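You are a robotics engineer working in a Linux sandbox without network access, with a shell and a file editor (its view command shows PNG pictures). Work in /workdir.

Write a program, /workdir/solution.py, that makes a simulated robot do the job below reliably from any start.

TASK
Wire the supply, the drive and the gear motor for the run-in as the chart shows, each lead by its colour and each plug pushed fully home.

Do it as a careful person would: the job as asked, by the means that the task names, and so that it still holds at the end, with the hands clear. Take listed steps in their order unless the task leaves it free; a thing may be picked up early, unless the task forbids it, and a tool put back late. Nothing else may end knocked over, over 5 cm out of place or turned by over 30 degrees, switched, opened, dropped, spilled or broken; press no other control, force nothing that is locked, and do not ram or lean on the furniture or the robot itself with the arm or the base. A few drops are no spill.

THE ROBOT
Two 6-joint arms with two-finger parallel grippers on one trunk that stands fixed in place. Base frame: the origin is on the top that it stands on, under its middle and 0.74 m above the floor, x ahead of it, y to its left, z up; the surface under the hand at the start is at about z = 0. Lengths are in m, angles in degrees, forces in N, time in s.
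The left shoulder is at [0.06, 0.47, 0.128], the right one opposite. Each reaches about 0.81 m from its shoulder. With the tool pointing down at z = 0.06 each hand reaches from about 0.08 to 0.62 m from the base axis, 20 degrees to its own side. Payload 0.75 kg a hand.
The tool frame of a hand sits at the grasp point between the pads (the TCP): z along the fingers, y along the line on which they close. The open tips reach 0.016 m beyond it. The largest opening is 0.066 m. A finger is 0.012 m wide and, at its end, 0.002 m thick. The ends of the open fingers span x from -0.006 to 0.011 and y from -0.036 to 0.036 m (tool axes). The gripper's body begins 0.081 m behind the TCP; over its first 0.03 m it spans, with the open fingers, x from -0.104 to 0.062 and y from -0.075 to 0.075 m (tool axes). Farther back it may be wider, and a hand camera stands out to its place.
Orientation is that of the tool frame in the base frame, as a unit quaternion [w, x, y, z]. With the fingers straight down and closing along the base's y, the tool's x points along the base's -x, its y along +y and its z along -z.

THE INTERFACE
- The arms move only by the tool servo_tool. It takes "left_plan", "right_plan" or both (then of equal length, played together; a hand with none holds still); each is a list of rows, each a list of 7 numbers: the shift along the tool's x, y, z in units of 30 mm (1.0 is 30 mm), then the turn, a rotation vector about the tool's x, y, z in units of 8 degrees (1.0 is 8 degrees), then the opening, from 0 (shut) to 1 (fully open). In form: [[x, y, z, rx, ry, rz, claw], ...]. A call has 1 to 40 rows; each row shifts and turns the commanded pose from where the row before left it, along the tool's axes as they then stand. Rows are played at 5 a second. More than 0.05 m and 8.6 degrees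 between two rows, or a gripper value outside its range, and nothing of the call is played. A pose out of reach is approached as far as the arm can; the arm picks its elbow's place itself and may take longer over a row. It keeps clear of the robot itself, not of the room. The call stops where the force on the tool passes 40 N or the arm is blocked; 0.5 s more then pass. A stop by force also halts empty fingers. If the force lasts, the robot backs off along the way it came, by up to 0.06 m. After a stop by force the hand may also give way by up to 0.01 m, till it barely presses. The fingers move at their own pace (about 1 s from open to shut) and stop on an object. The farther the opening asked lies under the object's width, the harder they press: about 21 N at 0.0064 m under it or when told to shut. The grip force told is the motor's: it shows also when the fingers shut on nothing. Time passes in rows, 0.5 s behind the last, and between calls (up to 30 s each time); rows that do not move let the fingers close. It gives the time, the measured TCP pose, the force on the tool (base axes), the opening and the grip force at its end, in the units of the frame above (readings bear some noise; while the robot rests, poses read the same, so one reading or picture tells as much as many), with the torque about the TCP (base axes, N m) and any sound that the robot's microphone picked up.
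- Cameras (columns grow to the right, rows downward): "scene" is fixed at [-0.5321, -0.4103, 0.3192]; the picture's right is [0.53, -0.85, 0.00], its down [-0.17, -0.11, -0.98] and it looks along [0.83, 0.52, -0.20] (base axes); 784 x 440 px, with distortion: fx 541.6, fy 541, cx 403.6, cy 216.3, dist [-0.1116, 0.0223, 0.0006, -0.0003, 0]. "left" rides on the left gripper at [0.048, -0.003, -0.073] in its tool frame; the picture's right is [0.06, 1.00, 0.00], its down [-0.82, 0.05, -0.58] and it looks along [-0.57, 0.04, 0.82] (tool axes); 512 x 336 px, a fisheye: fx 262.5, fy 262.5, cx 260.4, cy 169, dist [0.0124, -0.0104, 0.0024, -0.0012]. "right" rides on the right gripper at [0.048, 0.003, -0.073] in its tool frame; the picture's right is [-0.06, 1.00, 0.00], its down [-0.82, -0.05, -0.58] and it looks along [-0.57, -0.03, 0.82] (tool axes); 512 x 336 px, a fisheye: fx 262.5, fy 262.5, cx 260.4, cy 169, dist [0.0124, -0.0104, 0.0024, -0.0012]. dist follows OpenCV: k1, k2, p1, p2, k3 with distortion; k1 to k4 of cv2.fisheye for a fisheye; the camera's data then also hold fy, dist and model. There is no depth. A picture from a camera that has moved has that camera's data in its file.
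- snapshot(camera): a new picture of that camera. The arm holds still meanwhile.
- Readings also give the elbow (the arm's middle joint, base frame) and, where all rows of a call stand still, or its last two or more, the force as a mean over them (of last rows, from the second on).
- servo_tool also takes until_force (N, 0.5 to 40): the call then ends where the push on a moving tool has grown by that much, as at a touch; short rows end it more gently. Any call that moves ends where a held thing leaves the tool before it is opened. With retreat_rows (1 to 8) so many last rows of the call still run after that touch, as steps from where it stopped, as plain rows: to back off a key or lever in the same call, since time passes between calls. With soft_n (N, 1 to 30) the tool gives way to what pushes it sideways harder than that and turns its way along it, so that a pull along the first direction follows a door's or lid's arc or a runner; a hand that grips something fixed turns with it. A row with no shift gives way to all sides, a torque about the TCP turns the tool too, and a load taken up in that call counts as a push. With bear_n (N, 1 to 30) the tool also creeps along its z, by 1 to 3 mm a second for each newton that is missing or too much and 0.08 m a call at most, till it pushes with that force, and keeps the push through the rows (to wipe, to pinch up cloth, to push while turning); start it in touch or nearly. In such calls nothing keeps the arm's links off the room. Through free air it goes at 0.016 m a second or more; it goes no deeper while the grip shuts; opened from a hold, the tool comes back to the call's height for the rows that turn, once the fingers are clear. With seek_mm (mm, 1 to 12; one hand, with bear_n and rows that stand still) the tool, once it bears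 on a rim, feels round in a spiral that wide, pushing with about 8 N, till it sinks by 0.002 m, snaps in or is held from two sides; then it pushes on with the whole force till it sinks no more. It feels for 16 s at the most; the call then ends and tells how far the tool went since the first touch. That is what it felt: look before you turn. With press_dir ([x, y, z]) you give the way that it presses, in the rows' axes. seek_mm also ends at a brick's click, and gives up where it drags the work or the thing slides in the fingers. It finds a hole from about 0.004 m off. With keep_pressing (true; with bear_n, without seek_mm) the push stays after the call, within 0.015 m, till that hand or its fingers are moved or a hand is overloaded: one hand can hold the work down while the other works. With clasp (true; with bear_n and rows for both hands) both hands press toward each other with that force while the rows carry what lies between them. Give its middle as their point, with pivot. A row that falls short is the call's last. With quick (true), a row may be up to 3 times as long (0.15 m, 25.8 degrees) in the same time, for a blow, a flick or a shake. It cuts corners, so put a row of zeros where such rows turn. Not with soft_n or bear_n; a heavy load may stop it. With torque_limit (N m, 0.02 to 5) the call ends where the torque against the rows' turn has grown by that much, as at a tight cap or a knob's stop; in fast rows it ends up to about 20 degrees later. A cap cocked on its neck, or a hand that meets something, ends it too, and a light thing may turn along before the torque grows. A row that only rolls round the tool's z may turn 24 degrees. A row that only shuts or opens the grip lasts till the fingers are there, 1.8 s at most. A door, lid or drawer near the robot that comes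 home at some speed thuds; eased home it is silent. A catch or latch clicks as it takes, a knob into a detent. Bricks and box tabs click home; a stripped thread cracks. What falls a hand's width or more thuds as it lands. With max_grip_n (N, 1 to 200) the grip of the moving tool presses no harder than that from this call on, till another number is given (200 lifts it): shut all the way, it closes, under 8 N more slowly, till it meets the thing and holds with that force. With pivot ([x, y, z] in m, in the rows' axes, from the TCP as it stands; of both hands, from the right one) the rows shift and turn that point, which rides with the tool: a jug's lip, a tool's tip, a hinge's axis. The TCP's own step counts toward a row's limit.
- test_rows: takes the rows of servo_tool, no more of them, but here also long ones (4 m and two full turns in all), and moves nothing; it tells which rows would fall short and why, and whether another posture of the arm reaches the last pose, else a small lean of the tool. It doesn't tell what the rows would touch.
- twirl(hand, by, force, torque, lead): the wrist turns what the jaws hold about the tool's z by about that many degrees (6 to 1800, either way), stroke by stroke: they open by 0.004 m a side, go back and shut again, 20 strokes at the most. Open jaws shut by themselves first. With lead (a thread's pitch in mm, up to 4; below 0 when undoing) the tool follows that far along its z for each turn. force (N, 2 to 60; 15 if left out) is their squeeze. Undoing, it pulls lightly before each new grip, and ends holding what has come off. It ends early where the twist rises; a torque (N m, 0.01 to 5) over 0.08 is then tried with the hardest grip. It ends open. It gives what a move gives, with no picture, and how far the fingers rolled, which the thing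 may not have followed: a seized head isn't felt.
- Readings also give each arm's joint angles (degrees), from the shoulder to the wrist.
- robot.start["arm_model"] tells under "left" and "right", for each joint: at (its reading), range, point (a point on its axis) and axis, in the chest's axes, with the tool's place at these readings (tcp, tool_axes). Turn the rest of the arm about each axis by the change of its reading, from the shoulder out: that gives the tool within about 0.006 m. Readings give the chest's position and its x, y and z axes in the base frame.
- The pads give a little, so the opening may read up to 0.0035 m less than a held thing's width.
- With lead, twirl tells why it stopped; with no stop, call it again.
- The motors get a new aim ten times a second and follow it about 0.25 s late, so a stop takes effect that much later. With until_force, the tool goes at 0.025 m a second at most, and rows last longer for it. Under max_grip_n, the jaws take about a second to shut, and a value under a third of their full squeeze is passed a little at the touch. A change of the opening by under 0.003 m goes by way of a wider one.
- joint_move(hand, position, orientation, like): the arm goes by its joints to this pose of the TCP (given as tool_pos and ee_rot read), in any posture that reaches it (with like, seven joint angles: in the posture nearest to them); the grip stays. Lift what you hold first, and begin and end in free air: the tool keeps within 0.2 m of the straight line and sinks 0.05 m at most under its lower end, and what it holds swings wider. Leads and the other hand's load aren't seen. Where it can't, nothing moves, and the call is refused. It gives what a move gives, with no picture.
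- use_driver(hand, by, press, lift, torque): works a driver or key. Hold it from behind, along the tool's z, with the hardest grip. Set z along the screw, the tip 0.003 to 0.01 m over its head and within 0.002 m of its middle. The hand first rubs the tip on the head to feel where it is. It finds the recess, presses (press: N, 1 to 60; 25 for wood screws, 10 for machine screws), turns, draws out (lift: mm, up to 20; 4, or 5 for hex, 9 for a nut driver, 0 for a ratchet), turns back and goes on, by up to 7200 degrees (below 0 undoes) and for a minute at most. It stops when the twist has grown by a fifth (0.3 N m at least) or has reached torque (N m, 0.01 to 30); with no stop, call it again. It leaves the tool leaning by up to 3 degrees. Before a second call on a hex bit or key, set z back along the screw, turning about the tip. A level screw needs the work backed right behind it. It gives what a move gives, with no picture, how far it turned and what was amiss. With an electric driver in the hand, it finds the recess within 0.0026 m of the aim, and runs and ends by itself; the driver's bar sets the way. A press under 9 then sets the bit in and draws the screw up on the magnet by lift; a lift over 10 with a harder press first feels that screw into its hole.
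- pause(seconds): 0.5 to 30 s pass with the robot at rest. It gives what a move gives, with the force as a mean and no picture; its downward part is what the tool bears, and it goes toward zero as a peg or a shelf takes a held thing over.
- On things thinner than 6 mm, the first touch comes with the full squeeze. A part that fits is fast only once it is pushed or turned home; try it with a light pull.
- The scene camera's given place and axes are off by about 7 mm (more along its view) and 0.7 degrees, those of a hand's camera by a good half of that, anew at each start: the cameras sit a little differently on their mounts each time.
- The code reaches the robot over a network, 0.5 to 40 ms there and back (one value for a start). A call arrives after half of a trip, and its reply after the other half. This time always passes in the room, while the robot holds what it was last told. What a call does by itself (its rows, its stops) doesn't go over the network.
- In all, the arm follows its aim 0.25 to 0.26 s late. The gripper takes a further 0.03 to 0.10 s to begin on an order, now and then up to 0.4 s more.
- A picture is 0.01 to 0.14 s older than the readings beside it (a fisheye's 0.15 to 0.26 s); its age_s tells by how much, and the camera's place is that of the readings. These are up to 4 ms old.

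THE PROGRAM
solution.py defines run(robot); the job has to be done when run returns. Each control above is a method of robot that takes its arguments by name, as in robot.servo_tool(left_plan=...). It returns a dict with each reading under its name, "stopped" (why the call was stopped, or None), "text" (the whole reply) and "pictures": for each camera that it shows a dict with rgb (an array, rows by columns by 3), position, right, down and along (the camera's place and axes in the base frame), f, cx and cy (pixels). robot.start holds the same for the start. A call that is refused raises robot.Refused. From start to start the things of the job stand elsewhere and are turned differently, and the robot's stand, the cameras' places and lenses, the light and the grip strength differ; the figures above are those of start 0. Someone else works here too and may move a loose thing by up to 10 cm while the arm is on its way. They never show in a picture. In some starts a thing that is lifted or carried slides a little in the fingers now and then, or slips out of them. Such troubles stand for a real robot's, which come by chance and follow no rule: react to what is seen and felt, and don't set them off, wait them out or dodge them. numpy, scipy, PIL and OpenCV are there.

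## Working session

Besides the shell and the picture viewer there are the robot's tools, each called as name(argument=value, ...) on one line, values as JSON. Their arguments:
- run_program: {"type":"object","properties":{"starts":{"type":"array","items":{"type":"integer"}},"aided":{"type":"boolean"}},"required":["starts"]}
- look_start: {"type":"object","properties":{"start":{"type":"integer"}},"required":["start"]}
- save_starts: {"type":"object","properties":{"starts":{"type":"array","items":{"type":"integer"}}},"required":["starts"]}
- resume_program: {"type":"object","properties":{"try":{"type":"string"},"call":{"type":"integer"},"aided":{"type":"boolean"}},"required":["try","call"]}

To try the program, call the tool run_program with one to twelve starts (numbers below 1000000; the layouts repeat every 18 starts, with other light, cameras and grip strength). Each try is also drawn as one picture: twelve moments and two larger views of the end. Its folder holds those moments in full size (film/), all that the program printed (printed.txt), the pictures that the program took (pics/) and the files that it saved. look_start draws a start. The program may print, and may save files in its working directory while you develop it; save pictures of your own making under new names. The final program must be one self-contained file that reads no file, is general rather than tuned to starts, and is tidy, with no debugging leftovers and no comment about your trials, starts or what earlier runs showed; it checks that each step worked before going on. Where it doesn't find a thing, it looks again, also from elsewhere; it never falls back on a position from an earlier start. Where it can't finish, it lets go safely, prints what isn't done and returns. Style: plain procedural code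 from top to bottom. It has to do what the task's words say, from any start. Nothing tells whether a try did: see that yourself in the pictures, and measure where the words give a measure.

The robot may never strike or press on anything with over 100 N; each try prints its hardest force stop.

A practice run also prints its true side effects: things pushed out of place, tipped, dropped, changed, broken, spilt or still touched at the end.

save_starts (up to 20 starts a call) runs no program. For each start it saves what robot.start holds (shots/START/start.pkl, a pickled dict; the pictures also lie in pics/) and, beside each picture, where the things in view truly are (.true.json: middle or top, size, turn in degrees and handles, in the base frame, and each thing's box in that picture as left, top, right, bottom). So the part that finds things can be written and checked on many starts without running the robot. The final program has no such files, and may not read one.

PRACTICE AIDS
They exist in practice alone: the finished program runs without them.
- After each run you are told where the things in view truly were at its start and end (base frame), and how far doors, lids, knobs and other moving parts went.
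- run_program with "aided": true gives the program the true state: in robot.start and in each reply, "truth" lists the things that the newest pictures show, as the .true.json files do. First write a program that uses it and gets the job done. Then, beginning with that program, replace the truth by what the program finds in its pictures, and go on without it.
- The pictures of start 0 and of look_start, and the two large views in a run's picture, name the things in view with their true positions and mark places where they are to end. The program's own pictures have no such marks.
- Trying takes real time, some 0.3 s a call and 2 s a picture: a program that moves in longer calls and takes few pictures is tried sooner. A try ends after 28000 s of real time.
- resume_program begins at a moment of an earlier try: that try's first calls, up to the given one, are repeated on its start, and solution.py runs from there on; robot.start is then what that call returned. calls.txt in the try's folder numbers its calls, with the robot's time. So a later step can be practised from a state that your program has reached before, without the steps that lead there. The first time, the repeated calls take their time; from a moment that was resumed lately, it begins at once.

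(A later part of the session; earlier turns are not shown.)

run_program(starts=[6,7,8,9], aided=true)

```text
start 6: the program ran to its end; ended at 701 s after 367 calls; force stops 0; side effects: none; picture: runs/024_start6/film.png
truly, at the start (base frame, m): red lead middle [0.116, 0.04, 0.003]; red plug middle [0.137, 0.219, 0.008], turned -8.0 degrees; red plug middle [0.095, -0.139, 0.008], turned 173.0 degrees; black lead middle [0.179, 0.036, 0.003]; black plug middle [0.173, 0.216, 0.008], turned 2.0 degrees; black plug middle [0.185, -0.144, 0.008], turned -178.0 degrees; orange lead middle [0.151, -0.041, 0.003]; orange plug middle [0.141, 0.135, 0.008], turned -1.0 degrees; orange plug middle [0.169, -0.218, 0.008], turned -174.0 degrees; green lead middle [0.045, -0.032, 0.003]; green plug middle [0.066, 0.146, 0.008], turned -7.0 degrees; green plug middle [0.024, -0.211, 0.008], turned 173.0 degrees; wiring chart middle [0.498, 0.092, 0.142], turned -99.0 degrees
truly, at the end (base frame, m): red lead middle [0.143, 0.178, 0.029]; red plug middle [0.222, 0.29, 0.048], turned -90.0 degrees; red plug middle [0.222, 0.072, 0.048], turned -90.0 degrees; black lead middle [0.141, 0.127, 0.031]; black plug middle [0.222, 0.19, 0.048], turned -90.0 degrees; black plug middle [0.222, 0.02, 0.048], turned -90.0 degrees; orange lead middle [0.138, -0.125, 0.026]; orange plug middle [0.22, -0.036, 0.048], turned -94.0 degrees; orange plug middle [0.22, -0.22, 0.048], turned -90.0 degrees; green lead middle [0.149, -0.174, 0.031]; green plug middle [0.222, -0.092, 0.048], turned -90.0 degrees; green plug middle [0.221, -0.278, 0.048], turned -91.0 degrees
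 -6.3 -0.2] [0. 0. 0.]
[292]    push 8 [ 7.2  0.2 -0.3] [-4.   2.7  8.5] [ 0.  -0.8 -0.2]
[293]    push 12 [ 8.7  0.7 -0.1] [-10.7  -6.5   4.8] [ 0.  -0.8 -0. ]
[294]    push 15 [10.4  0.9 -0.4] [-16.3  -6.3   7.4] [ 0.  -1.4 -0.1]
[295]    push 19 [12.4  1.1 -0.7] [-14.2  -2.2   2.2] [ 0. -2.  0.]
   !! call 296 None [('heard', 'snap')]
[296]    push 22 [14.8  0.8 -1.3] [-19.1  -2.4   4.2] [ 0.  -3.   0.3]
[301]    home? motor ENCODER 0.76 1.0 [ 1.3 -0.1  0.1] [ 0.4 -0.4 -0.6]
checkpoint 300
[301] == LEAD green 7 [0, 0, 0, 0] {'green': -3.4}
[303] survey right -0.11 0.21 0 [([-0.095, -0.301], -174, 0, 1.0)]
[303] GRIP right green None body [-0.095 -0.301] -174 s/p/r 0 10 0  open 0.031 cost 0.0
[307] close fit 0.99 [-0.2 -0.2  0. ] -0.2
[310] shut 0.015 [-1.3 -0.5  0.4]
[311] lay down at [-0.1    -0.2389  0.0184] [90. 10.  0.]
checkpoint 316
[316] == LEAD green 7 [0, 0, 0, 1] {'green': -3.4}
[318] survey right -0.11 0.21 0 [([-0.099, -0.244], 96, 0, 0.96)]
[318] GRIP right green ENCODER body [-0.099 -0.244] 96 s/p/r 0 19 0  open 0.031 cost 0.0
[322] close fit 0.95 [-0.3  0.2  0. ] -1.2
[325] shut 0.0147 [ 0.3  0.5 -0.9]
checkpoint 327
[329]    held 0.94 [ 11.9  -0.2 -15.9] [-0.3 19.1  0.1]
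[329]    tip [-25.6  -0.8  -0.3] off [-0.2 -0.3 -0.6]
[336]    push 1 [ 1.  -0.3  0.2] [-2.1 -5.9 -0.4] [0. 0. 0.]
[337]    push 5 [2.4 0.1 0.1] [-3.4 -9.8 -0.9] [0. 0. 0.]
[338]    push 8 [4.  0.5 0.2] [ -7.  -10.8   1.6] [0. 0. 0.]
[339]    push 12 [6.5 0.6 0.1] [ -7.8 -10.2   3.1] [ 0.  -0.3 -0.2]
[340]    push 15 [8.  0.7 0.1] [-12.3 -12.6   4.4] [ 0.  -0.7 -0.4]
[341]    push 19 [ 8.5  0.8 -0.1] [-14.2 -11.1   5.8] [ 0.  -1.2 -0.7]
   !! call 342 None [('heard', 'snap')]
[342]    push 22 [12.3  0.9 -0.1] [-12.   -6.8   5.6] [ 0.  -1.8 -0.9]
[343]    push 24 [12.9  0.7 -0.2] [-14.3  -7.2   7.8] [ 0.  -1.8 -0.9]
[344]    push 26 [12.9  0.9 -0.4] [-15.9 -12.2   7.3] [ 0.  -1.8 -0.9]
[349]    home? ENCODER 0.89 1.0 [0.9 0.3 0.1] [ 0.5 -0.3  0.1]
[351]    home? motor ENCODER 0.67 1.0 [0.4 0.4 0. ] [ 0.1 -0.1 -0.9]
[353]    home? motor POWER 1.0 1.0 [0.6 0.  0.1] [-0.7 -0.2 -0.3]
[355]    home? ENCODER 1.0 1.0 [0.8 0.1 0.1] [-0.6 -0.3 -0.3]
[357]    home? MOTOR 1.0 1.0 [0.7 0.  0.1] [-0.6 -0.3  0. ]
[359]    home? - 0.97 1.0 [ 0.2 -0.1  0.1] [-0.1 -0.4  0.3]
[362]    home? + 1.0 1.0 [0.1 0.  0. ] [-0.2 -0.2 -0.1]
[364]    home? 0 V 0.85 1.0 [0.2 0.  0.1] [-0.4 -0.4 -0.6]
[366]    home? 24 V 0.95 1.0 [ 0.2 -0.   0. ] [ 0.1 -0.1  0.3]
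cpu 103 s, robot time 700.9, calls 367

start 7: the program ran to its end; ended at 785 s after 384 calls; force stops 0; side effects: none; picture: runs/024_start7/film.png
truly, at the start (base frame, m): red lead middle [0.103, 0.012, 0.003]; red plug middle [0.111, 0.192, 0.008], turned -3.0 degrees; red plug middle [0.086, -0.166, 0.008], turned 172.0 degrees; black lead middle [0.182, 0.021, 0.003]; black plug middle [0.161, 0.199, 0.008], turned 7.0 degrees; black plug middle [0.204, -0.158, 0.008], turned -173.0 degrees; orange lead middle [0.13, -0.093, 0.004]; orange plug middle [0.135, 0.077, 0.008], turned -16.0 degrees; orange plug middle [0.099, -0.254, 0.008], turned 151.0 degrees; green lead middle [0.042, 0.005, 0.003]; green plug middle [0.052, 0.185, 0.008], turned -3.0 degrees; green plug middle [0.032, -0.174, 0.008], turned 177.0 degrees; wiring chart middle [0.522, -0.16, 0.142], turned -89.0 degrees
truly, at the end (base frame, m): red lead middle [0.141, 0.137, 0.031]; red plug middle [0.222, 0.24, 0.048], turned -90.0 degrees; red plug middle [0.221, 0.022, 0.048], turned -89.0 degrees; black lead middle [0.135, 0.066, 0.028]; black plug middle [0.222, 0.14, 0.048], turned -90.0 degrees; black plug middle [0.222, -0.03, 0.048], turned -90.0 degrees; orange lead middle [0.134, -0.181, 0.031]; orange plug middle [0.22, -0.086, 0.048], turned -104.0 degrees; orange plug middle [0.22, -0.27, 0.048], turned -90.0 degrees; green lead middle [0.135, -0.24, 0.045]; green plug middle [0.221, -0.328, 0.048], turned 90.0 degrees; green plug middle [0.221, -0.142, 0.049], turned 90.0 degrees
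t 304
[305] == LEAD green 7 [0, 0, 0, 2] {'green': -3.8}
[305] GRIP right green None cable [-0.152 -0.222] 60 s/p/r 0 0 0  open 0.020 cost 6.2
[311] shut 0.0 [-0.3 -0.6 -0.4]
checkpoint 314
[314] == LEAD green 7 [0, 0, 0, 3] {'green': -3.2}
[314] GRIP right green None cable [-0.11 -0.14] 90 s/p/r 0 0 0  open 0.013 cost 6.4
[316] not there [([-0.141, -0.109], 134, 0, 0.71)]
checkpoint 315
[316] == LEAD green 7 [0, 0, 0, 4] {'green': -2.5}
[316] GRIP right green None body [-0.141 -0.109] 134 s/p/r 180 -5 0  open 0.024 cost 6.7
[318] crowded 5.034927994352007 0.24096880135796353
checkpoint 317
[318] == LEAD green 7 [0, 0, 0, 5] {'green': -2.0}
[318] GRIP right green None cable [-0.146 -0.218] 60 s/p/r 180 0 0  open 0.020 cost 6.9
[325] shut 0.0001 [-0.7 -0.4 -0.1]
checkpoint 328
[328] == LEAD green 7 [0, 0, 0, 6] {'green': -1.3}
[328] GRIP right green None cable [-0.15 -0.21] 60 s/p/r 0 0 0  open 0.020 cost 5.9
[334] shut 0.0 [ 0.5 -0.3 -0.3]
checkpoint 337
[337] == LEAD green 7 [0, 0, 0, 7] {'green': -0.6}
[337] GRIP right green ENCODER body [-0.144 -0.101] 121 s/p/r 16 19 0  open 0.029 cost 7.4
[341] close fit 0.94 [-0.2  0.2  0. ] 0.0
[344] shut 0.0151 [-0.2 -1.2 -0.7]
checkpoint 346
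[348]    held 0.91 [ 12.8  -0.  -16.5] [ 0.3 19.2 -0.6]
[348]    tip [-26.4  -1.   -0.5] off [-0.2  0.1 -0. ]
[354]    push 1 [ 1.2  0.4 -0.2] [-0.6 -5.7  0.7] [0. 0. 0.]
[355]    push 5 [ 3.1  0.3 -0.3] [-4.4 -8.3  1.4] [0. 0. 0.]
[356]    push 8 [ 4.7  0.  -0.4] [-5.9 -6.5  3.1] [ 0.  -0.3  0.1]
[357]    push 12 [ 7.4  0.1 -0.4] [-6.9 -8.5  2.5] [ 0.  -0.2  0.2]
[358]    push 15 [ 8.6  0.3 -0.4] [-12.  -11.1   4.7] [ 0.  -0.4  0.3]
[359]    push 19 [10.7  0.1 -0.7] [-12.5  -8.4   4.3] [ 0.  -0.7  0.3]
   !! call 360 None [('heard', 'snap')]
[360]    push 22 [13.   0.2 -0.7] [-13.6  -7.8   4. ] [ 0.  -0.8  0.5]
[361]    push 24 [13.1  0.3 -0.7] [-16.7 -11.1   3.9] [ 0.  -0.8  0.5]
[366]    home? ENCODER 0.95 1.0 [1.6 0.1 0.1] [ 0.5 -0.2 -0.4]
[368]    home? motor ENCODER 0.95 1.0 [1.2 0.  0.1] [ 0.3 -0.4 -0.2]
[370]    home? motor POWER 1.0 1.0 [ 0.2 -0.2  0.1] [ 0.  -0.3 -0.3]
[372]    home? ENCODER 0.95 1.0 [1.6 0.1 0.1] [ 0.  -0.2 -0.4]
[374]    home? MOTOR 1.0 1.0 [ 0.6 -0.   0.1] [-0.4 -0.3 -0.3]
[376]    home? - 1.0 1.0 [0.1 0.  0.1] [-0.  -0.4  0.1]
[378]    home? + 1.0 1.0 [-1.1 -0.1  0.1] [-0.1 -0.4 -0.7]
[381]    home? 0 V 0.87 1.0 [ 0.1 -0.1  0.1] [ 0.4 -0.5 -0.2]
[383]    home? 24 V 0.97 1.0 [-0.   0.1  0. ] [ 0.6 -0.1  0.2]
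cpu 139 s, robot time 785.0, calls 384

start 8: the program ran to its end; ended at 1323 s after 725 calls; force stops 0; side effects: none; picture: runs/024_start8/film.png
truly, at the start (base frame, m): red lead middle [0.086, -0.061, 0.003]; red plug middle [0.076, 0.119, 0.008], turned 3.0 degrees; red plug middle [0.096, -0.241, 0.008], turned -177.0 degrees; black lead middle [0.198, 0.023, 0.003]; black plug middle [0.196, 0.203, 0.008], turned 1.0 degrees; black plug middle [0.2, -0.157, 0.008], turned -179.0 degrees; orange lead middle [0.146, -0.107, 0.003]; orange plug middle [0.134, 0.07, 0.008], turned 4.0 degrees; orange plug middle [0.158, -0.285, 0.008], turned -176.0 degrees; green lead middle [0.044, 0.036, 0.003]; green plug middle [0.061, 0.214, 0.008], turned -5.0 degrees; green plug middle [0.028, -0.143, 0.008], turned 175.0 degrees; wiring chart middle [0.513, 0.023, 0.142], turned -93.0 degrees
truly, at the end (base frame, m): red lead middle [0.142, 0.135, 0.032]; red plug middle [0.222, 0.24, 0.048], turned -90.0 degrees; red plug middle [0.222, 0.022, 0.048], turned -90.0 degrees; black lead middle [0.135, 0.048, 0.033]; black plug middle [0.222, 0.14, 0.048], turned 90.0 degrees; black plug middle [0.222, -0.03, 0.048], turned -56.0 degrees; orange lead middle [0.135, -0.174, 0.028]; orange plug middle [0.22, -0.086, 0.048], turned -91.0 degrees; orange plug middle [0.22, -0.27, 0.048], turned -90.0 degrees; green lead middle [0.135, -0.229, 0.03]; green plug middle [0.221, -0.142, 0.047], turned -90.0 degrees; green plug middle [0.221, -0.328, 0.048], turned -91.0 degrees
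 7.   0.4 -1.9] [-0.1  9.6 -3.3] [ 0.  -0.8 -0.1]
[677]    push 15 [ 7.2  0.4 -1.5] [-4.7 -0.7 -7.9] [ 0.  -1.   1.1]
[678]    push 18 [8.  0.6 0.4] [-7.5 -5.9 -5.8] [ 0.  -1.   1.9]
[679]    push 22 [ 8.8  0.6 -0.3] [-12.  -11.2   3.1] [ 0.  -1.2  1.3]
[680]    push 25 [11.2  0.8 -0.6] [-12.7  -9.7   3.3] [ 0.  -1.5  1.2]
[681]    push 29 [11.6  0.8 -0.9] [-14.2 -11.4   3.4] [ 0.  -1.8  1.2]
[682]    push 32 [11.6  0.9 -1.1] [-16.8 -13.2   4. ] [ 0.  -2.2  1.3]
[683]    push 36 [11.8  1.1 -1.5] [-19.3 -15.4   3.6] [ 0.  -2.6  1.5]
[684]    held 0.43 [ 15.8   0.2 -16.5] [ 0.5 20.3  0.2]
[684]    held 0.41 [ 16.3   0.4 -16. ] [ 1.1 17.5  0.4]
[684]    held 0.42 [ 15.4   0.3 -14.3] [ 0.8 18.2  0.3]
[684]    tip [11.2  1.3  0.2] off [ 0.1 -0.  -0.2]
[686]    held 0.78 [ 15.3   0.  -16.8] [ 0.9 20.5  0.3]
[686]    held 0.76 [ 15.1  -0.  -16.9] [ 0.6 22.3  0.2]
[686]    held 0.76 [ 16.    0.  -17.7] [ 0.9 20.   0.3]
[686]    tip [-27.6  -0.2  -1.1] off [-0.6  0.3  0.2]
[690]    push 0 [ 0.8 -0.9 -0.3] [-2.1 -6.2  0.7] [0. 0. 0.]
[691]    push 4 [ 3.8 -0.1 -0.2] [-1.3 -7.6 -0.7] [0. 0. 0.]
[692]    push 7 [5.1 0.  0. ] [-3.2 -5.5  1. ] [0.  0.  0.1]
[693]    push 11 [5.4 0.5 0.1] [-6.4 -9.7  3.3] [ 0.  0. -0.]
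[694]    push 14 [ 5.5  0.7 -0.2] [-8.5 -6.4  5.1] [ 0.  -0.3 -0.2]
[695]    push 18 [ 5.6  0.9 -0.5] [-11.4 -11.3   4.4] [ 0.  -0.6 -0.3]
[696]    push 21 [ 5.8  1.1 -0.5] [-13.4 -11.4   5.7] [ 0.  -1.2 -0.3]
[697]    push 25 [ 5.9  1.3 -1.1] [-15.9 -11.6   6.5] [ 0.  -2.  -0.3]
[698]    push 28 [12.2  0.8 -1.2] [-14.3  -7.8   4.8] [ 0.  -2.6 -0.1]
[699]    push 32 [12.7  0.8 -1.9] [-14.9 -11.4   3.3] [ 0.  -2.9  0.3]
[700]    push 35 [13.9  0.8 -2.2] [-16.2  -8.3   4.2] [ 0.  -3.1  1. ]
   !! call 701 None [('heard', 'snap')]
[701]    push 39 [17.3  0.7 -2.8] [-15.6 -10.2   0.1] [ 0.  -3.4  2. ]
[702]    push 41 [18.1  0.9 -3. ] [-17.8 -12.4   0.9] [ 0.  -3.4  2. ]
[707]    home? - 1.0 1.0 [-0.1  0.   0.1] [ 0.1 -0.4 -0.1]
[709]    home? motor ENCODER 0.98 1.0 [0.7 0.1 0.1] [ 0.  -0.4 -1. ]
[711]    home? motor POWER 1.0 1.0 [ 0.4 -0.3  0.1] [ 0.1 -0.2 -0.4]
[713]    home? ENCODER 0.92 1.0 [0.  0.3 0.1] [ 0.7 -0.5  0. ]
[715]    home? MOTOR 1.0 1.0 [-0.1  0.1  0.1] [ 0.1 -0.5 -0.4]
[717]    home? - 1.0 1.0 [-0.1  0.   0.1] [ 0.1 -0.4 -0. ]
[719]    home? + 1.0 1.0 [0. 0. 0.] [-0.  -0.1 -0.5]
[722]    home? 0 V 0.89 1.0 [ 0.1 -0.   0.1] [-0.3 -0.3  0. ]
[724]    home? 24 V 0.94 1.0 [-0.1  0.   0.1] [ 0.1 -0.2  0.7]
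cpu 190 s, robot time 1322.8, calls 725

start 9: the program ran to its end; ended at 786 s after 384 calls; force stops 0; side effects: none; picture: runs/024_start9/film.png
truly, at the start (base frame, m): red lead middle [0.041, -0.063, 0.005]; red plug middle [0.108, 0.104, 0.008], turned -23.0 degrees; red plug middle [0.021, -0.24, 0.008], turned -173.0 degrees; black lead middle [0.139, -0.017, 0.004]; black plug middle [0.175, 0.159, 0.008], turned -11.0 degrees; black plug middle [0.092, -0.19, 0.008], turned 162.0 degrees; orange lead middle [0.131, -0.155, 0.004]; orange plug middle [0.212, -0.011, 0.008], turned -52.0 degrees; orange plug middle [0.1, -0.328, 0.008], turned 173.0 degrees; green lead middle [0.063, -0.063, 0.003]; green plug middle [0.057, 0.115, 0.008], turned -1.0 degrees; green plug middle [0.065, -0.24, 0.008], turned 177.0 degrees; wiring chart middle [0.478, -0.042, 0.142], turned -91.0 degrees
truly, at the end (base frame, m): red lead middle [0.143, 0.137, 0.033]; red plug middle [0.222, 0.24, 0.048], turned -89.0 degrees; red plug middle [0.222, 0.022, 0.048], turned -90.0 degrees; black lead middle [0.139, 0.071, 0.025]; black plug middle [0.222, 0.14, 0.048], turned -90.0 degrees; black plug middle [0.222, -0.03, 0.048], turned -90.0 degrees; orange lead middle [0.137, -0.171, 0.027]; orange plug middle [0.22, -0.086, 0.048], turned -7.0 degrees; orange plug middle [0.219, -0.27, 0.049], turned -91.0 degrees; green lead middle [0.186, -0.218, 0.046]; green plug middle [0.221, -0.142, 0.048], turned 90.0 degrees; green plug middle [0.221, -0.328, 0.048], turned -90.0 degrees
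h 15 [ 9.5  0.5 -0.4] [-13.2  -3.9   3.8] [ 0.  -1.1  0.3]
   !! call 306 None [('heard', 'snap')]
[306]    push 18 [11.   0.6 -0.8] [-18.9  -5.3   5.7] [ 0.  -1.3  0.4]
[307]    push 20 [11.4  0.4 -2.2] [-20.1  -4.2   4.1] [ 0.  -1.3  0.4]
[312]    home? motor POWER 1.0 1.0 [ 1.1 -0.4  0.1] [-0.1 -0.1  0.1]
checkpoint 311
[312] == LEAD orange 7 [0, 0, 0, 0] {'orange': -3.1}
[314] survey right -0.11 0.06 0 [([-0.099, 0.066], 75, 0, 0.93)]
[314] GRIP right orange None cable [-0.122  0.   ] 60 s/p/r 0 0 0  open 0.020 cost 2.6
[320] shut 0.0002 [-0.3  0.1  0.1]
checkpoint 323
[323] == LEAD orange 7 [0, 0, 1, 0] {'orange': -3.1}
[323] GRIP right orange None cable [-0.118  0.008] 60 s/p/r 180 0 0  open 0.020 cost 3.0
[329] shut 0.0014 [-0.4 -0.2  0.2]
[330] lay down at [-0.1331 -0.049   0.0157] [-126.5425    0.        0.    ]
checkpoint 335
[335] == LEAD orange 7 [0, 0, 2, 0] {'orange': -2.4}
[337] survey right -0.11 0.06 0 [([-0.106, 0.01], 41, 0, 1.0)]
[337] GRIP right orange MOTOR body [-0.106  0.01 ] 41 s/p/r 0 19 0  open 0.024 cost 1.3
[341] close fit 1.0 [0.6 0.6 0. ] -0.1
[344] shut 0.0141 [0.7 2.6 1.1]
checkpoint 346
[348]    held 0.98 [  8.7   0.1 -17. ] [ 0.7 19.7  0.2]
[348]    tip [-27.6  -1.6  -1.2] off [-0.   0.  -0.1]
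[353]    push 1 [ 1.2  0.2 -0.3] [-2.6 -5.6  1.1] [0. 0. 0.]
[354]    push 5 [ 2.8  0.3 -0.3] [-4.4 -7.7  1.8] [0. 0. 0.]
[355]    push 8 [ 3.8  0.3 -0.3] [-5.4 -7.8  1.5] [ 0.  -0.2  0.1]
[356]    push 12 [ 5.1  0.3 -0.4] [-8.6 -8.1  5.2] [ 0.  -0.4  0.2]
[357]    push 15 [ 5.9  0.4 -0.8] [-9.7 -7.9  5.7] [ 0.  -0.6  0.4]
[358]    push 19 [ 9.1  0.5 -0.5] [-10.4 -11.8   2.8] [ 0.  -0.8  0.7]
   !! call 359 None [('heard', 'snap')]
[359]    push 22 [10.5  0.5 -0.7] [-14.  -14.3   2.8] [ 0.  -1.1  0.8]
[360]    push 24 [10.5  0.6 -1. ] [-14.7  -8.3   6.5] [ 0.  -1.1  0.8]
[361]    push 26 [10.6  0.7 -1.2] [-18.5 -13.5   6.3] [ 0.  -1.1  0.8]
[366]    home? MOTOR 1.0 1.0 [0.7 0.  0. ] [ 0.4 -0.1 -1.3]
[368]    home? motor ENCODER 0.88 1.0 [ 0.5 -0.1  0.1] [ 0.4 -0.5  0. ]
[370]    home? motor POWER 1.0 1.0 [ 0.8 -0.2  0.1] [-0.4 -0.2  0.3]
[372]    home? ENCODER 1.0 1.0 [1.3 0.4 0.1] [ 1.1 -0.5  0.5]
[374]    home? MOTOR 1.0 1.0 [0.7 0.1 0.1] [ 0.3 -0.2 -1.1]
[376]    home? - 0.93 1.0 [-0.1 -0.   0.1] [-0.3 -0.4  0.3]
[378]    home? + 1.0 1.0 [-0.1 -0.   0. ] [ 0.1 -0.2 -0.4]
[381]    home? 0 V 0.97 1.0 [ 0.  -0.2  0.1] [ 0.5 -0.3 -0.4]
[383]    home? 24 V 0.94 1.0 [0.2 0.  0. ] [-0.  -0.   0.4]
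cpu 126 s, robot time 785.8, calls 384
```

```bash
cd /workdir; for s in 6 7; do echo "=== $s"; grep -v "^checkpoint" runs/024_start$s/printed.txt | grep -v "   push\|held\|home?\|close fit\|  tip\|snap" | cut -c1-150; done
```

```text
=== 6
[36] == LEAD green 0 [0, 0, 0, 0] {'red': -1.4, 'black': -1.0, 'orange': -0.6, 'green': -2.9}
[36] GRIP right green motor ENCODER body [-0.212 -0.2  ] -98 s/p/r 16 19 -11  open 0.036 cost 2.3
[43] shut 0.0147 [ 0.1 -0.9  0.3]
[44] pull [-0.2096 -0.1974] to [-0.07  -0.409  0.265] -78 end [-0.1694  0.1536] -> [-0.1233 -0.1783] 104
[51] == LEAD red 0 [0, 0, 0, 1] {'red': -1.4, 'black': -1.0, 'orange': -0.6, 'green': -0.9}
[51] GRIP left red 24 V body [-0.098  0.226] 83 s/p/r 0 19 0  open 0.031 cost 0.0
[59] shut 0.0138 [ 0.5  1.2 -0.7]
[60] pull [-0.0979  0.2256] to [-0.1    0.399  0.19 ] 78 end [-0.1397 -0.1279] -> [-0.1273  0.0913] -92
[79] == LEAD red 1 [0, 0, 0, 1] {'red': -3.0, 'black': -1.0, 'orange': -0.8, 'green': -0.9}
[81] survey left -0.11 0.06 0 [([-0.129, 0.102], -53, 0, 1.0)]
[81] GRIP left red + body [-0.129  0.102] -53 s/p/r 0 19 0  open 0.031 cost 0.0
[88] shut 0.014 [-0.6  0.2 -1. ]
[113] == LEAD orange 2 [0, 0, 0, 1] {'black': -1.0, 'orange': -1.0, 'green': 0.7}
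[113] GRIP right orange motor POWER body [-0.066 -0.209] -84 s/p/r 0 19 5  open 0.031 cost 0.1
[121] shut 0.0139 [ 1.3 -1.4 -0.4]
[122] pull [-0.0653 -0.2086] to [-0.13  -0.371  0.115] -78 end [-0.0936  0.1443] -> [-0.1095 -0.0272] 80
[143] == LEAD orange 3 [0, 0, 0, 1] {'black': -1.0, 'orange': -3.1, 'green': -1.9}
[145] survey right -0.11 0.06 0 [([-0.12, -0.036], 82, 0, 1.0)]
[145] GRIP right orange MOTOR body [-0.12  -0.036] 82 s/p/r 0 19 0  open 0.031 cost 0.2
[152] shut 0.0137 [ 0.2 -1.1 -0.8]
[173] == LEAD black 4 [0, 0, 0, 1] {'black': -1.0, 'green': -0.4}
[173] GRIP left black 0 V body [-0.063  0.222] 92 s/p/r -16 24 -5  open 0.036 cost 1.4
[181] shut 0.014 [ 0.7  0.5 -0.8]
[182] pull [-0.0624  0.222 ] to [-0.1    0.259  0.09 ] 0 end [-0.0502 -0.1331] -> [-0.0974  0.0229] -66
[201] == LEAD black 5 [0, 0, 0, 1] {'black': -3.1, 'green': -0.4}
[203] survey left -0.11 0.06 0 [([-0.067, -0.03], -91, 0, 1.0)]
[203] GRIP left black None cable [-0.066  0.014] 90 s/p/r 180 0 10  open 0.020 cost 2.5
[209] shut 0.0022 [-0.4  0.5 -0.2]
[210] lay down at [-0.1001  0.0352  0.0159] [-88.8599  -0.      10.    ]
[215] == LEAD black 5 [0, 1, 0, 1] {'black': -3.1, 'green': -0.4}
[217] survey left -0.11 0.06 0 [([-0.096, -0.001], -90, 0, 1.0)]
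[217] GRIP left black - body [-0.096 -0.001] -90 s/p/r 0 19 0  open 0.031 cost 1.1
[224] shut 0.0138 [-0.6 -1.  -0.1]
[246] == LEAD green 6 [0, 0, 0, 1] {'green': -0.4}
[249] survey right -0.11 0.21 0 [([-0.137, -0.204], 124, 0, 0.9), ([-0.117, -0.245], -74, 0, 0.72)]
[249] GRIP right green motor ENCODER body [-0.117 -0.245] -74 s/p/r 0 19 -5  open 0.031 cost 0.4
[251] not there [([-0.117, -0.268], -80, 0, 0.9), ([-0.137, -0.204], 124, 0, 0.72)]
[251] == LEAD green 6 [0, 0, 0, 2] {'green': -1.3}
[251] GRIP right green motor ENCODER body [-0.117 -0.268] -80 s/p/r 0 19 -5  open 0.031 cost 0.4
[258] shut 0.015 [4.2 0.3 1.2]
[259] pull [-0.117  -0.2692] to [-0.07  -0.309  0.09 ] -60 end [-0.1371 -0.2037] -> [-0.1371 -0.2037] 133
[267] == LEAD green 6 [0, 0, 0, 3] {'green': 1.0}
[269] survey right -0.11 0.21 0 [([-0.122, -0.242], -61, 0, 0.93), ([-0.08, -0.214], -36, 0, 0.82), ([-0.148, -0.189], 170, 0, 0.79)]
[269] GRIP right green motor ENCODER body [-0.122 -0.242] -61 s/p/r 0 29 0  open 0.031 cost 1.2
[271] not there [([-0.12, -0.246], -61, 21, 0.95), ([-0.148, -0.189], 170, 0, 0.79)]
[271] == LEAD green 6 [0, 0, 0, 4] {'green': -0.2}
[271] GRIP right green motor ENCODER body [-0.12  -0.246] -61 s/p/r 0 19 -11  open 0.035 cost 2.7
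[278] shut 0.0148 [ 0.1 -0.4 -0.7]
[279] pull [-0.1211 -0.2432] to [-0.07  -0.429  0.265] -60 end [-0.1482 -0.1887] -> [-0.1447 -0.2078] 100
[301] == LEAD green 7 [0, 0, 0, 0] {'green': -3.4}
[303] survey right -0.11 0.21 0 [([-0.095, -0.301], -174, 0, 1.0)]
[303] GRIP right green None body [-0.095 -0.301] -174 s/p/r 0 10 0  open 0.031 cost 0.0
[310] shut 0.015 [-1.3 -0.5  0.4]
[311] lay down at [-0.1    -0.2389  0.0184] [90. 10.  0.]
[316] == LEAD green 7 [0, 0, 0, 1] {'green': -3.4}
[318] survey right -0.11 0.21 0 [([-0.099, -0.244], 96, 0, 0.96)]
[318] GRIP right green ENCODER body [-0.099 -0.244] 96 s/p/r 0 19 0  open 0.031 cost 0.0
[325] shut 0.0147 [ 0.3  0.5 -0.9]
cpu 103 s, robot time 700.9, calls 367
=== 7
[36] == LEAD orange 0 [0, 0, 0, 0] {'red': -0.5, 'black': -1.0, 'orange': -1.0, 'green': 0.1}
[36] GRIP right orange motor POWER body [-0.136 -0.196] -119 s/p/r 16 19 -11  open 0.029 cost 1.9
[43] shut 0.0137 [ 0.3 -0.6 -1. ]
[44] pull [-0.1362 -0.1955] to [-0.1   -0.331  0.19 ] -78 end [-0.1001  0.136 ] -> [-0.1061 -0.0237] 86
[64] == LEAD orange 1 [0, 0, 0, 0] {'red': -0.5, 'black': -1.0, 'orange': -3.1, 'green': -2.9}
[66] survey right -0.11 0.06 0 [([-0.113, -0.034], 86, 0, 1.0)]
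[66] GRIP right orange MOTOR body [-0.113 -0.034] 86 s/p/r 0 19 0  open 0.024 cost 0.8
[73] shut 0.0137 [ 0.3 -0.5  0.1]
[94] == LEAD green 2 [0, 0, 0, 0] {'red': -0.5, 'black': -1.0, 'green': -2.9}
[94] GRIP right green motor ENCODER body [-0.205 -0.114] -94 s/p/r 16 19 -5  open 0.036 cost 1.5
[101] shut 0.0151 [ 0.8 -0.6 -0.8]
[102] pull [-0.2027 -0.1128] to [-0.13  -0.349  0.215] -60 end [-0.1839  0.2408] -> [-0.1841 -0.072 ] 91
[110] == LEAD green 2 [0, 0, 0, 1] {'red': -0.5, 'black': -1.0, 'green': -1.3}
[112] survey right -0.11 0.06 0 [([-0.085, 0.005], -57, 0, 0.98)]
[115] survey left -0.11 0.06 0 [([-0.084, 0.004], -54, 0, 1.0)]
[115] no grip for green
[115] == LEAD black 2 [0, 0, 0, 2] {'red': -0.5, 'black': -1.0, 'green': 1.4}
[115] GRIP left black 0 V body [-0.074  0.256] 97 s/p/r -16 19 -5  open 0.036 cost 1.2
[122] shut 0.014 [-0.1  0.4 -0.6]
[123] pull [-0.0742  0.2562] to [-0.13   0.239  0.09 ] 0 end [-0.0318 -0.0972] -> [-0.0892  0.0235] -57
[143] == LEAD black 3 [0, 0, 0, 2] {'red': -2.6, 'black': -3.1, 'green': 1.4}
[145] survey left -0.11 0.06 0 []
[148] survey right -0.11 0.06 0 []
[151] survey left -0.11 0.21 0 [([-0.051, -0.021], 131, 0, 0.88)]
[151] GRIP right black None cable [-0.098  0.038] 130 s/p/r 180 0 0  open 0.020 cost 4.5
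[158] shut 0.0026 [-4.4 -1.   2.7]
[159] lay down at [-0.0762  0.1294  0.0157] [-90.9948   0.       0.    ]
[164] == LEAD black 3 [0, 1, 0, 2] {'red': -2.5, 'black': -3.1, 'green': -1.9}
[167] survey left -0.11 0.06 0 [([-0.067, 0.042], -38, 0, 0.95)]
[167] GRIP left black - body [-0.067  0.042] -38 s/p/r 0 19 0  open 0.031 cost 1.4
[174] shut 0.0138 [-1.2 -1.5 -1. ]
[196] == LEAD red 4 [0, 0, 0, 2] {'red': -2.6, 'green': -1.8}
[196] GRIP left red 24 V body [-0.125  0.249] 88 s/p/r 0 19 5  open 0.031 cost 0.1
[203] shut 0.014 [0.6 0.2 0.4]
[204] pull [-0.1247  0.2491] to [-0.07   0.359  0.265] 78 end [-0.1484 -0.1057] -> [-0.1145  0.1264] -100
[224] == LEAD red 5 [0, 0, 0, 2] {'red': -3.4, 'green': -1.8}
[226] survey left -0.11 0.06 0 [([-0.153, 0.135], -89, 0, 0.98)]
[226] GRIP left red None cable [-0.154  0.204] 100 s/p/r 180 0 0  open 0.020 cost 2.5
[232] shut 0.0023 [-0.4 -0.2  0.4]
[233] lay down at [-0.1193  0.3057  0.0157] [-81.1754   0.       0.    ]
[238] == LEAD red 5 [1, 0, 0, 2] {'red': -3.4, 'green': -1.8}
[240] survey left -0.11 0.21 0 [([-0.122, 0.234], -54, 0, 1.0)]
[240] GRIP left red + body [-0.122  0.234] -54 s/p/r 0 19 0  open 0.031 cost 0.4
[247] shut 0.0137 [ 0.2  0.6 -0.7]
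[269] == LEAD green 6 [0, 0, 0, 2] {'green': -1.8}
[269] GRIP right green motor ENCODER body [-0.2   -0.088] -29 s/p/r 0 19 -5  open 0.031 cost 0.4
[277] shut 0.0149 [ 0.8 -0.6 -0.1]
[278] pull [-0.1993 -0.0904] to [-0.07  -0.409  0.165] -78 end [-0.0782 -0.001 ] -> [-0.0849 -0.0853] 88
[299] == LEAD green 7 [0, 0, 0, 0] {'green': -3.4}
[301] survey right -0.11 0.06 0 [([-0.141, -0.109], 131, 0, 1.0)]
[301] GRIP right green None cable [-0.134 -0.22 ] 60 s/p/r 0 0 0  open 0.020 cost 6.1
[303] not there [([-0.141, -0.109], 131, 0, 1.0)]
[303] == LEAD green 7 [0, 0, 0, 1] {'green': -4.7}
[303] GRIP right green None body [-0.141 -0.109] 131 s/p/r 180 10 0  open 0.024 cost 5.4
[305] crowded 8.100089280573695 0.4129582784708248
[305] == LEAD green 7 [0, 0, 0, 2] {'green': -3.8}
[305] GRIP right green None cable [-0.152 -0.222] 60 s/p/r 0 0 0  open 0.020 cost 6.2
[311] shut 0.0 [-0.3 -0.6 -0.4]
[314] == LEAD green 7 [0, 0, 0, 3] {'green': -3.2}
[314] GRIP right green None cable [-0.11 -0.14] 90 s/p/r 0 0 0  open 0.013 cost 6.4
[316] not there [([-0.141, -0.109], 134, 0, 0.71)]
[316] == LEAD green 7 [0, 0, 0, 4] {'green': -2.5}
[316] GRIP right green None body [-0.141 -0.109] 134 s/p/r 180 -5 0  open 0.024 cost 6.7
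[318] crowded 5.034927994352007 0.24096880135796353
[318] == LEAD green 7 [0, 0, 0, 5] {'green': -2.0}
[318] GRIP right green None cable [-0.146 -0.218] 60 s/p/r 180 0 0  open 0.020 cost 6.9
[325] shut 0.0001 [-0.7 -0.4 -0.1]
[328] == LEAD green 7 [0, 0, 0, 6] {'green': -1.3}
[328] GRIP right green None cable [-0.15 -0.21] 60 s/p/r 0 0 0  open 0.020 cost 5.9
[334] shut 0.0 [ 0.5 -0.3 -0.3]
[337] == LEAD green 7 [0, 0, 0, 7] {'green': -0.6}
[337] GRIP right green ENCODER body [-0.144 -0.101] 121 s/p/r 16 19 0  open 0.029 cost 7.4
[344] shut 0.0151 [-0.2 -1.2 -0.7]
cpu 139 s, robot time 785.0, calls 384
```

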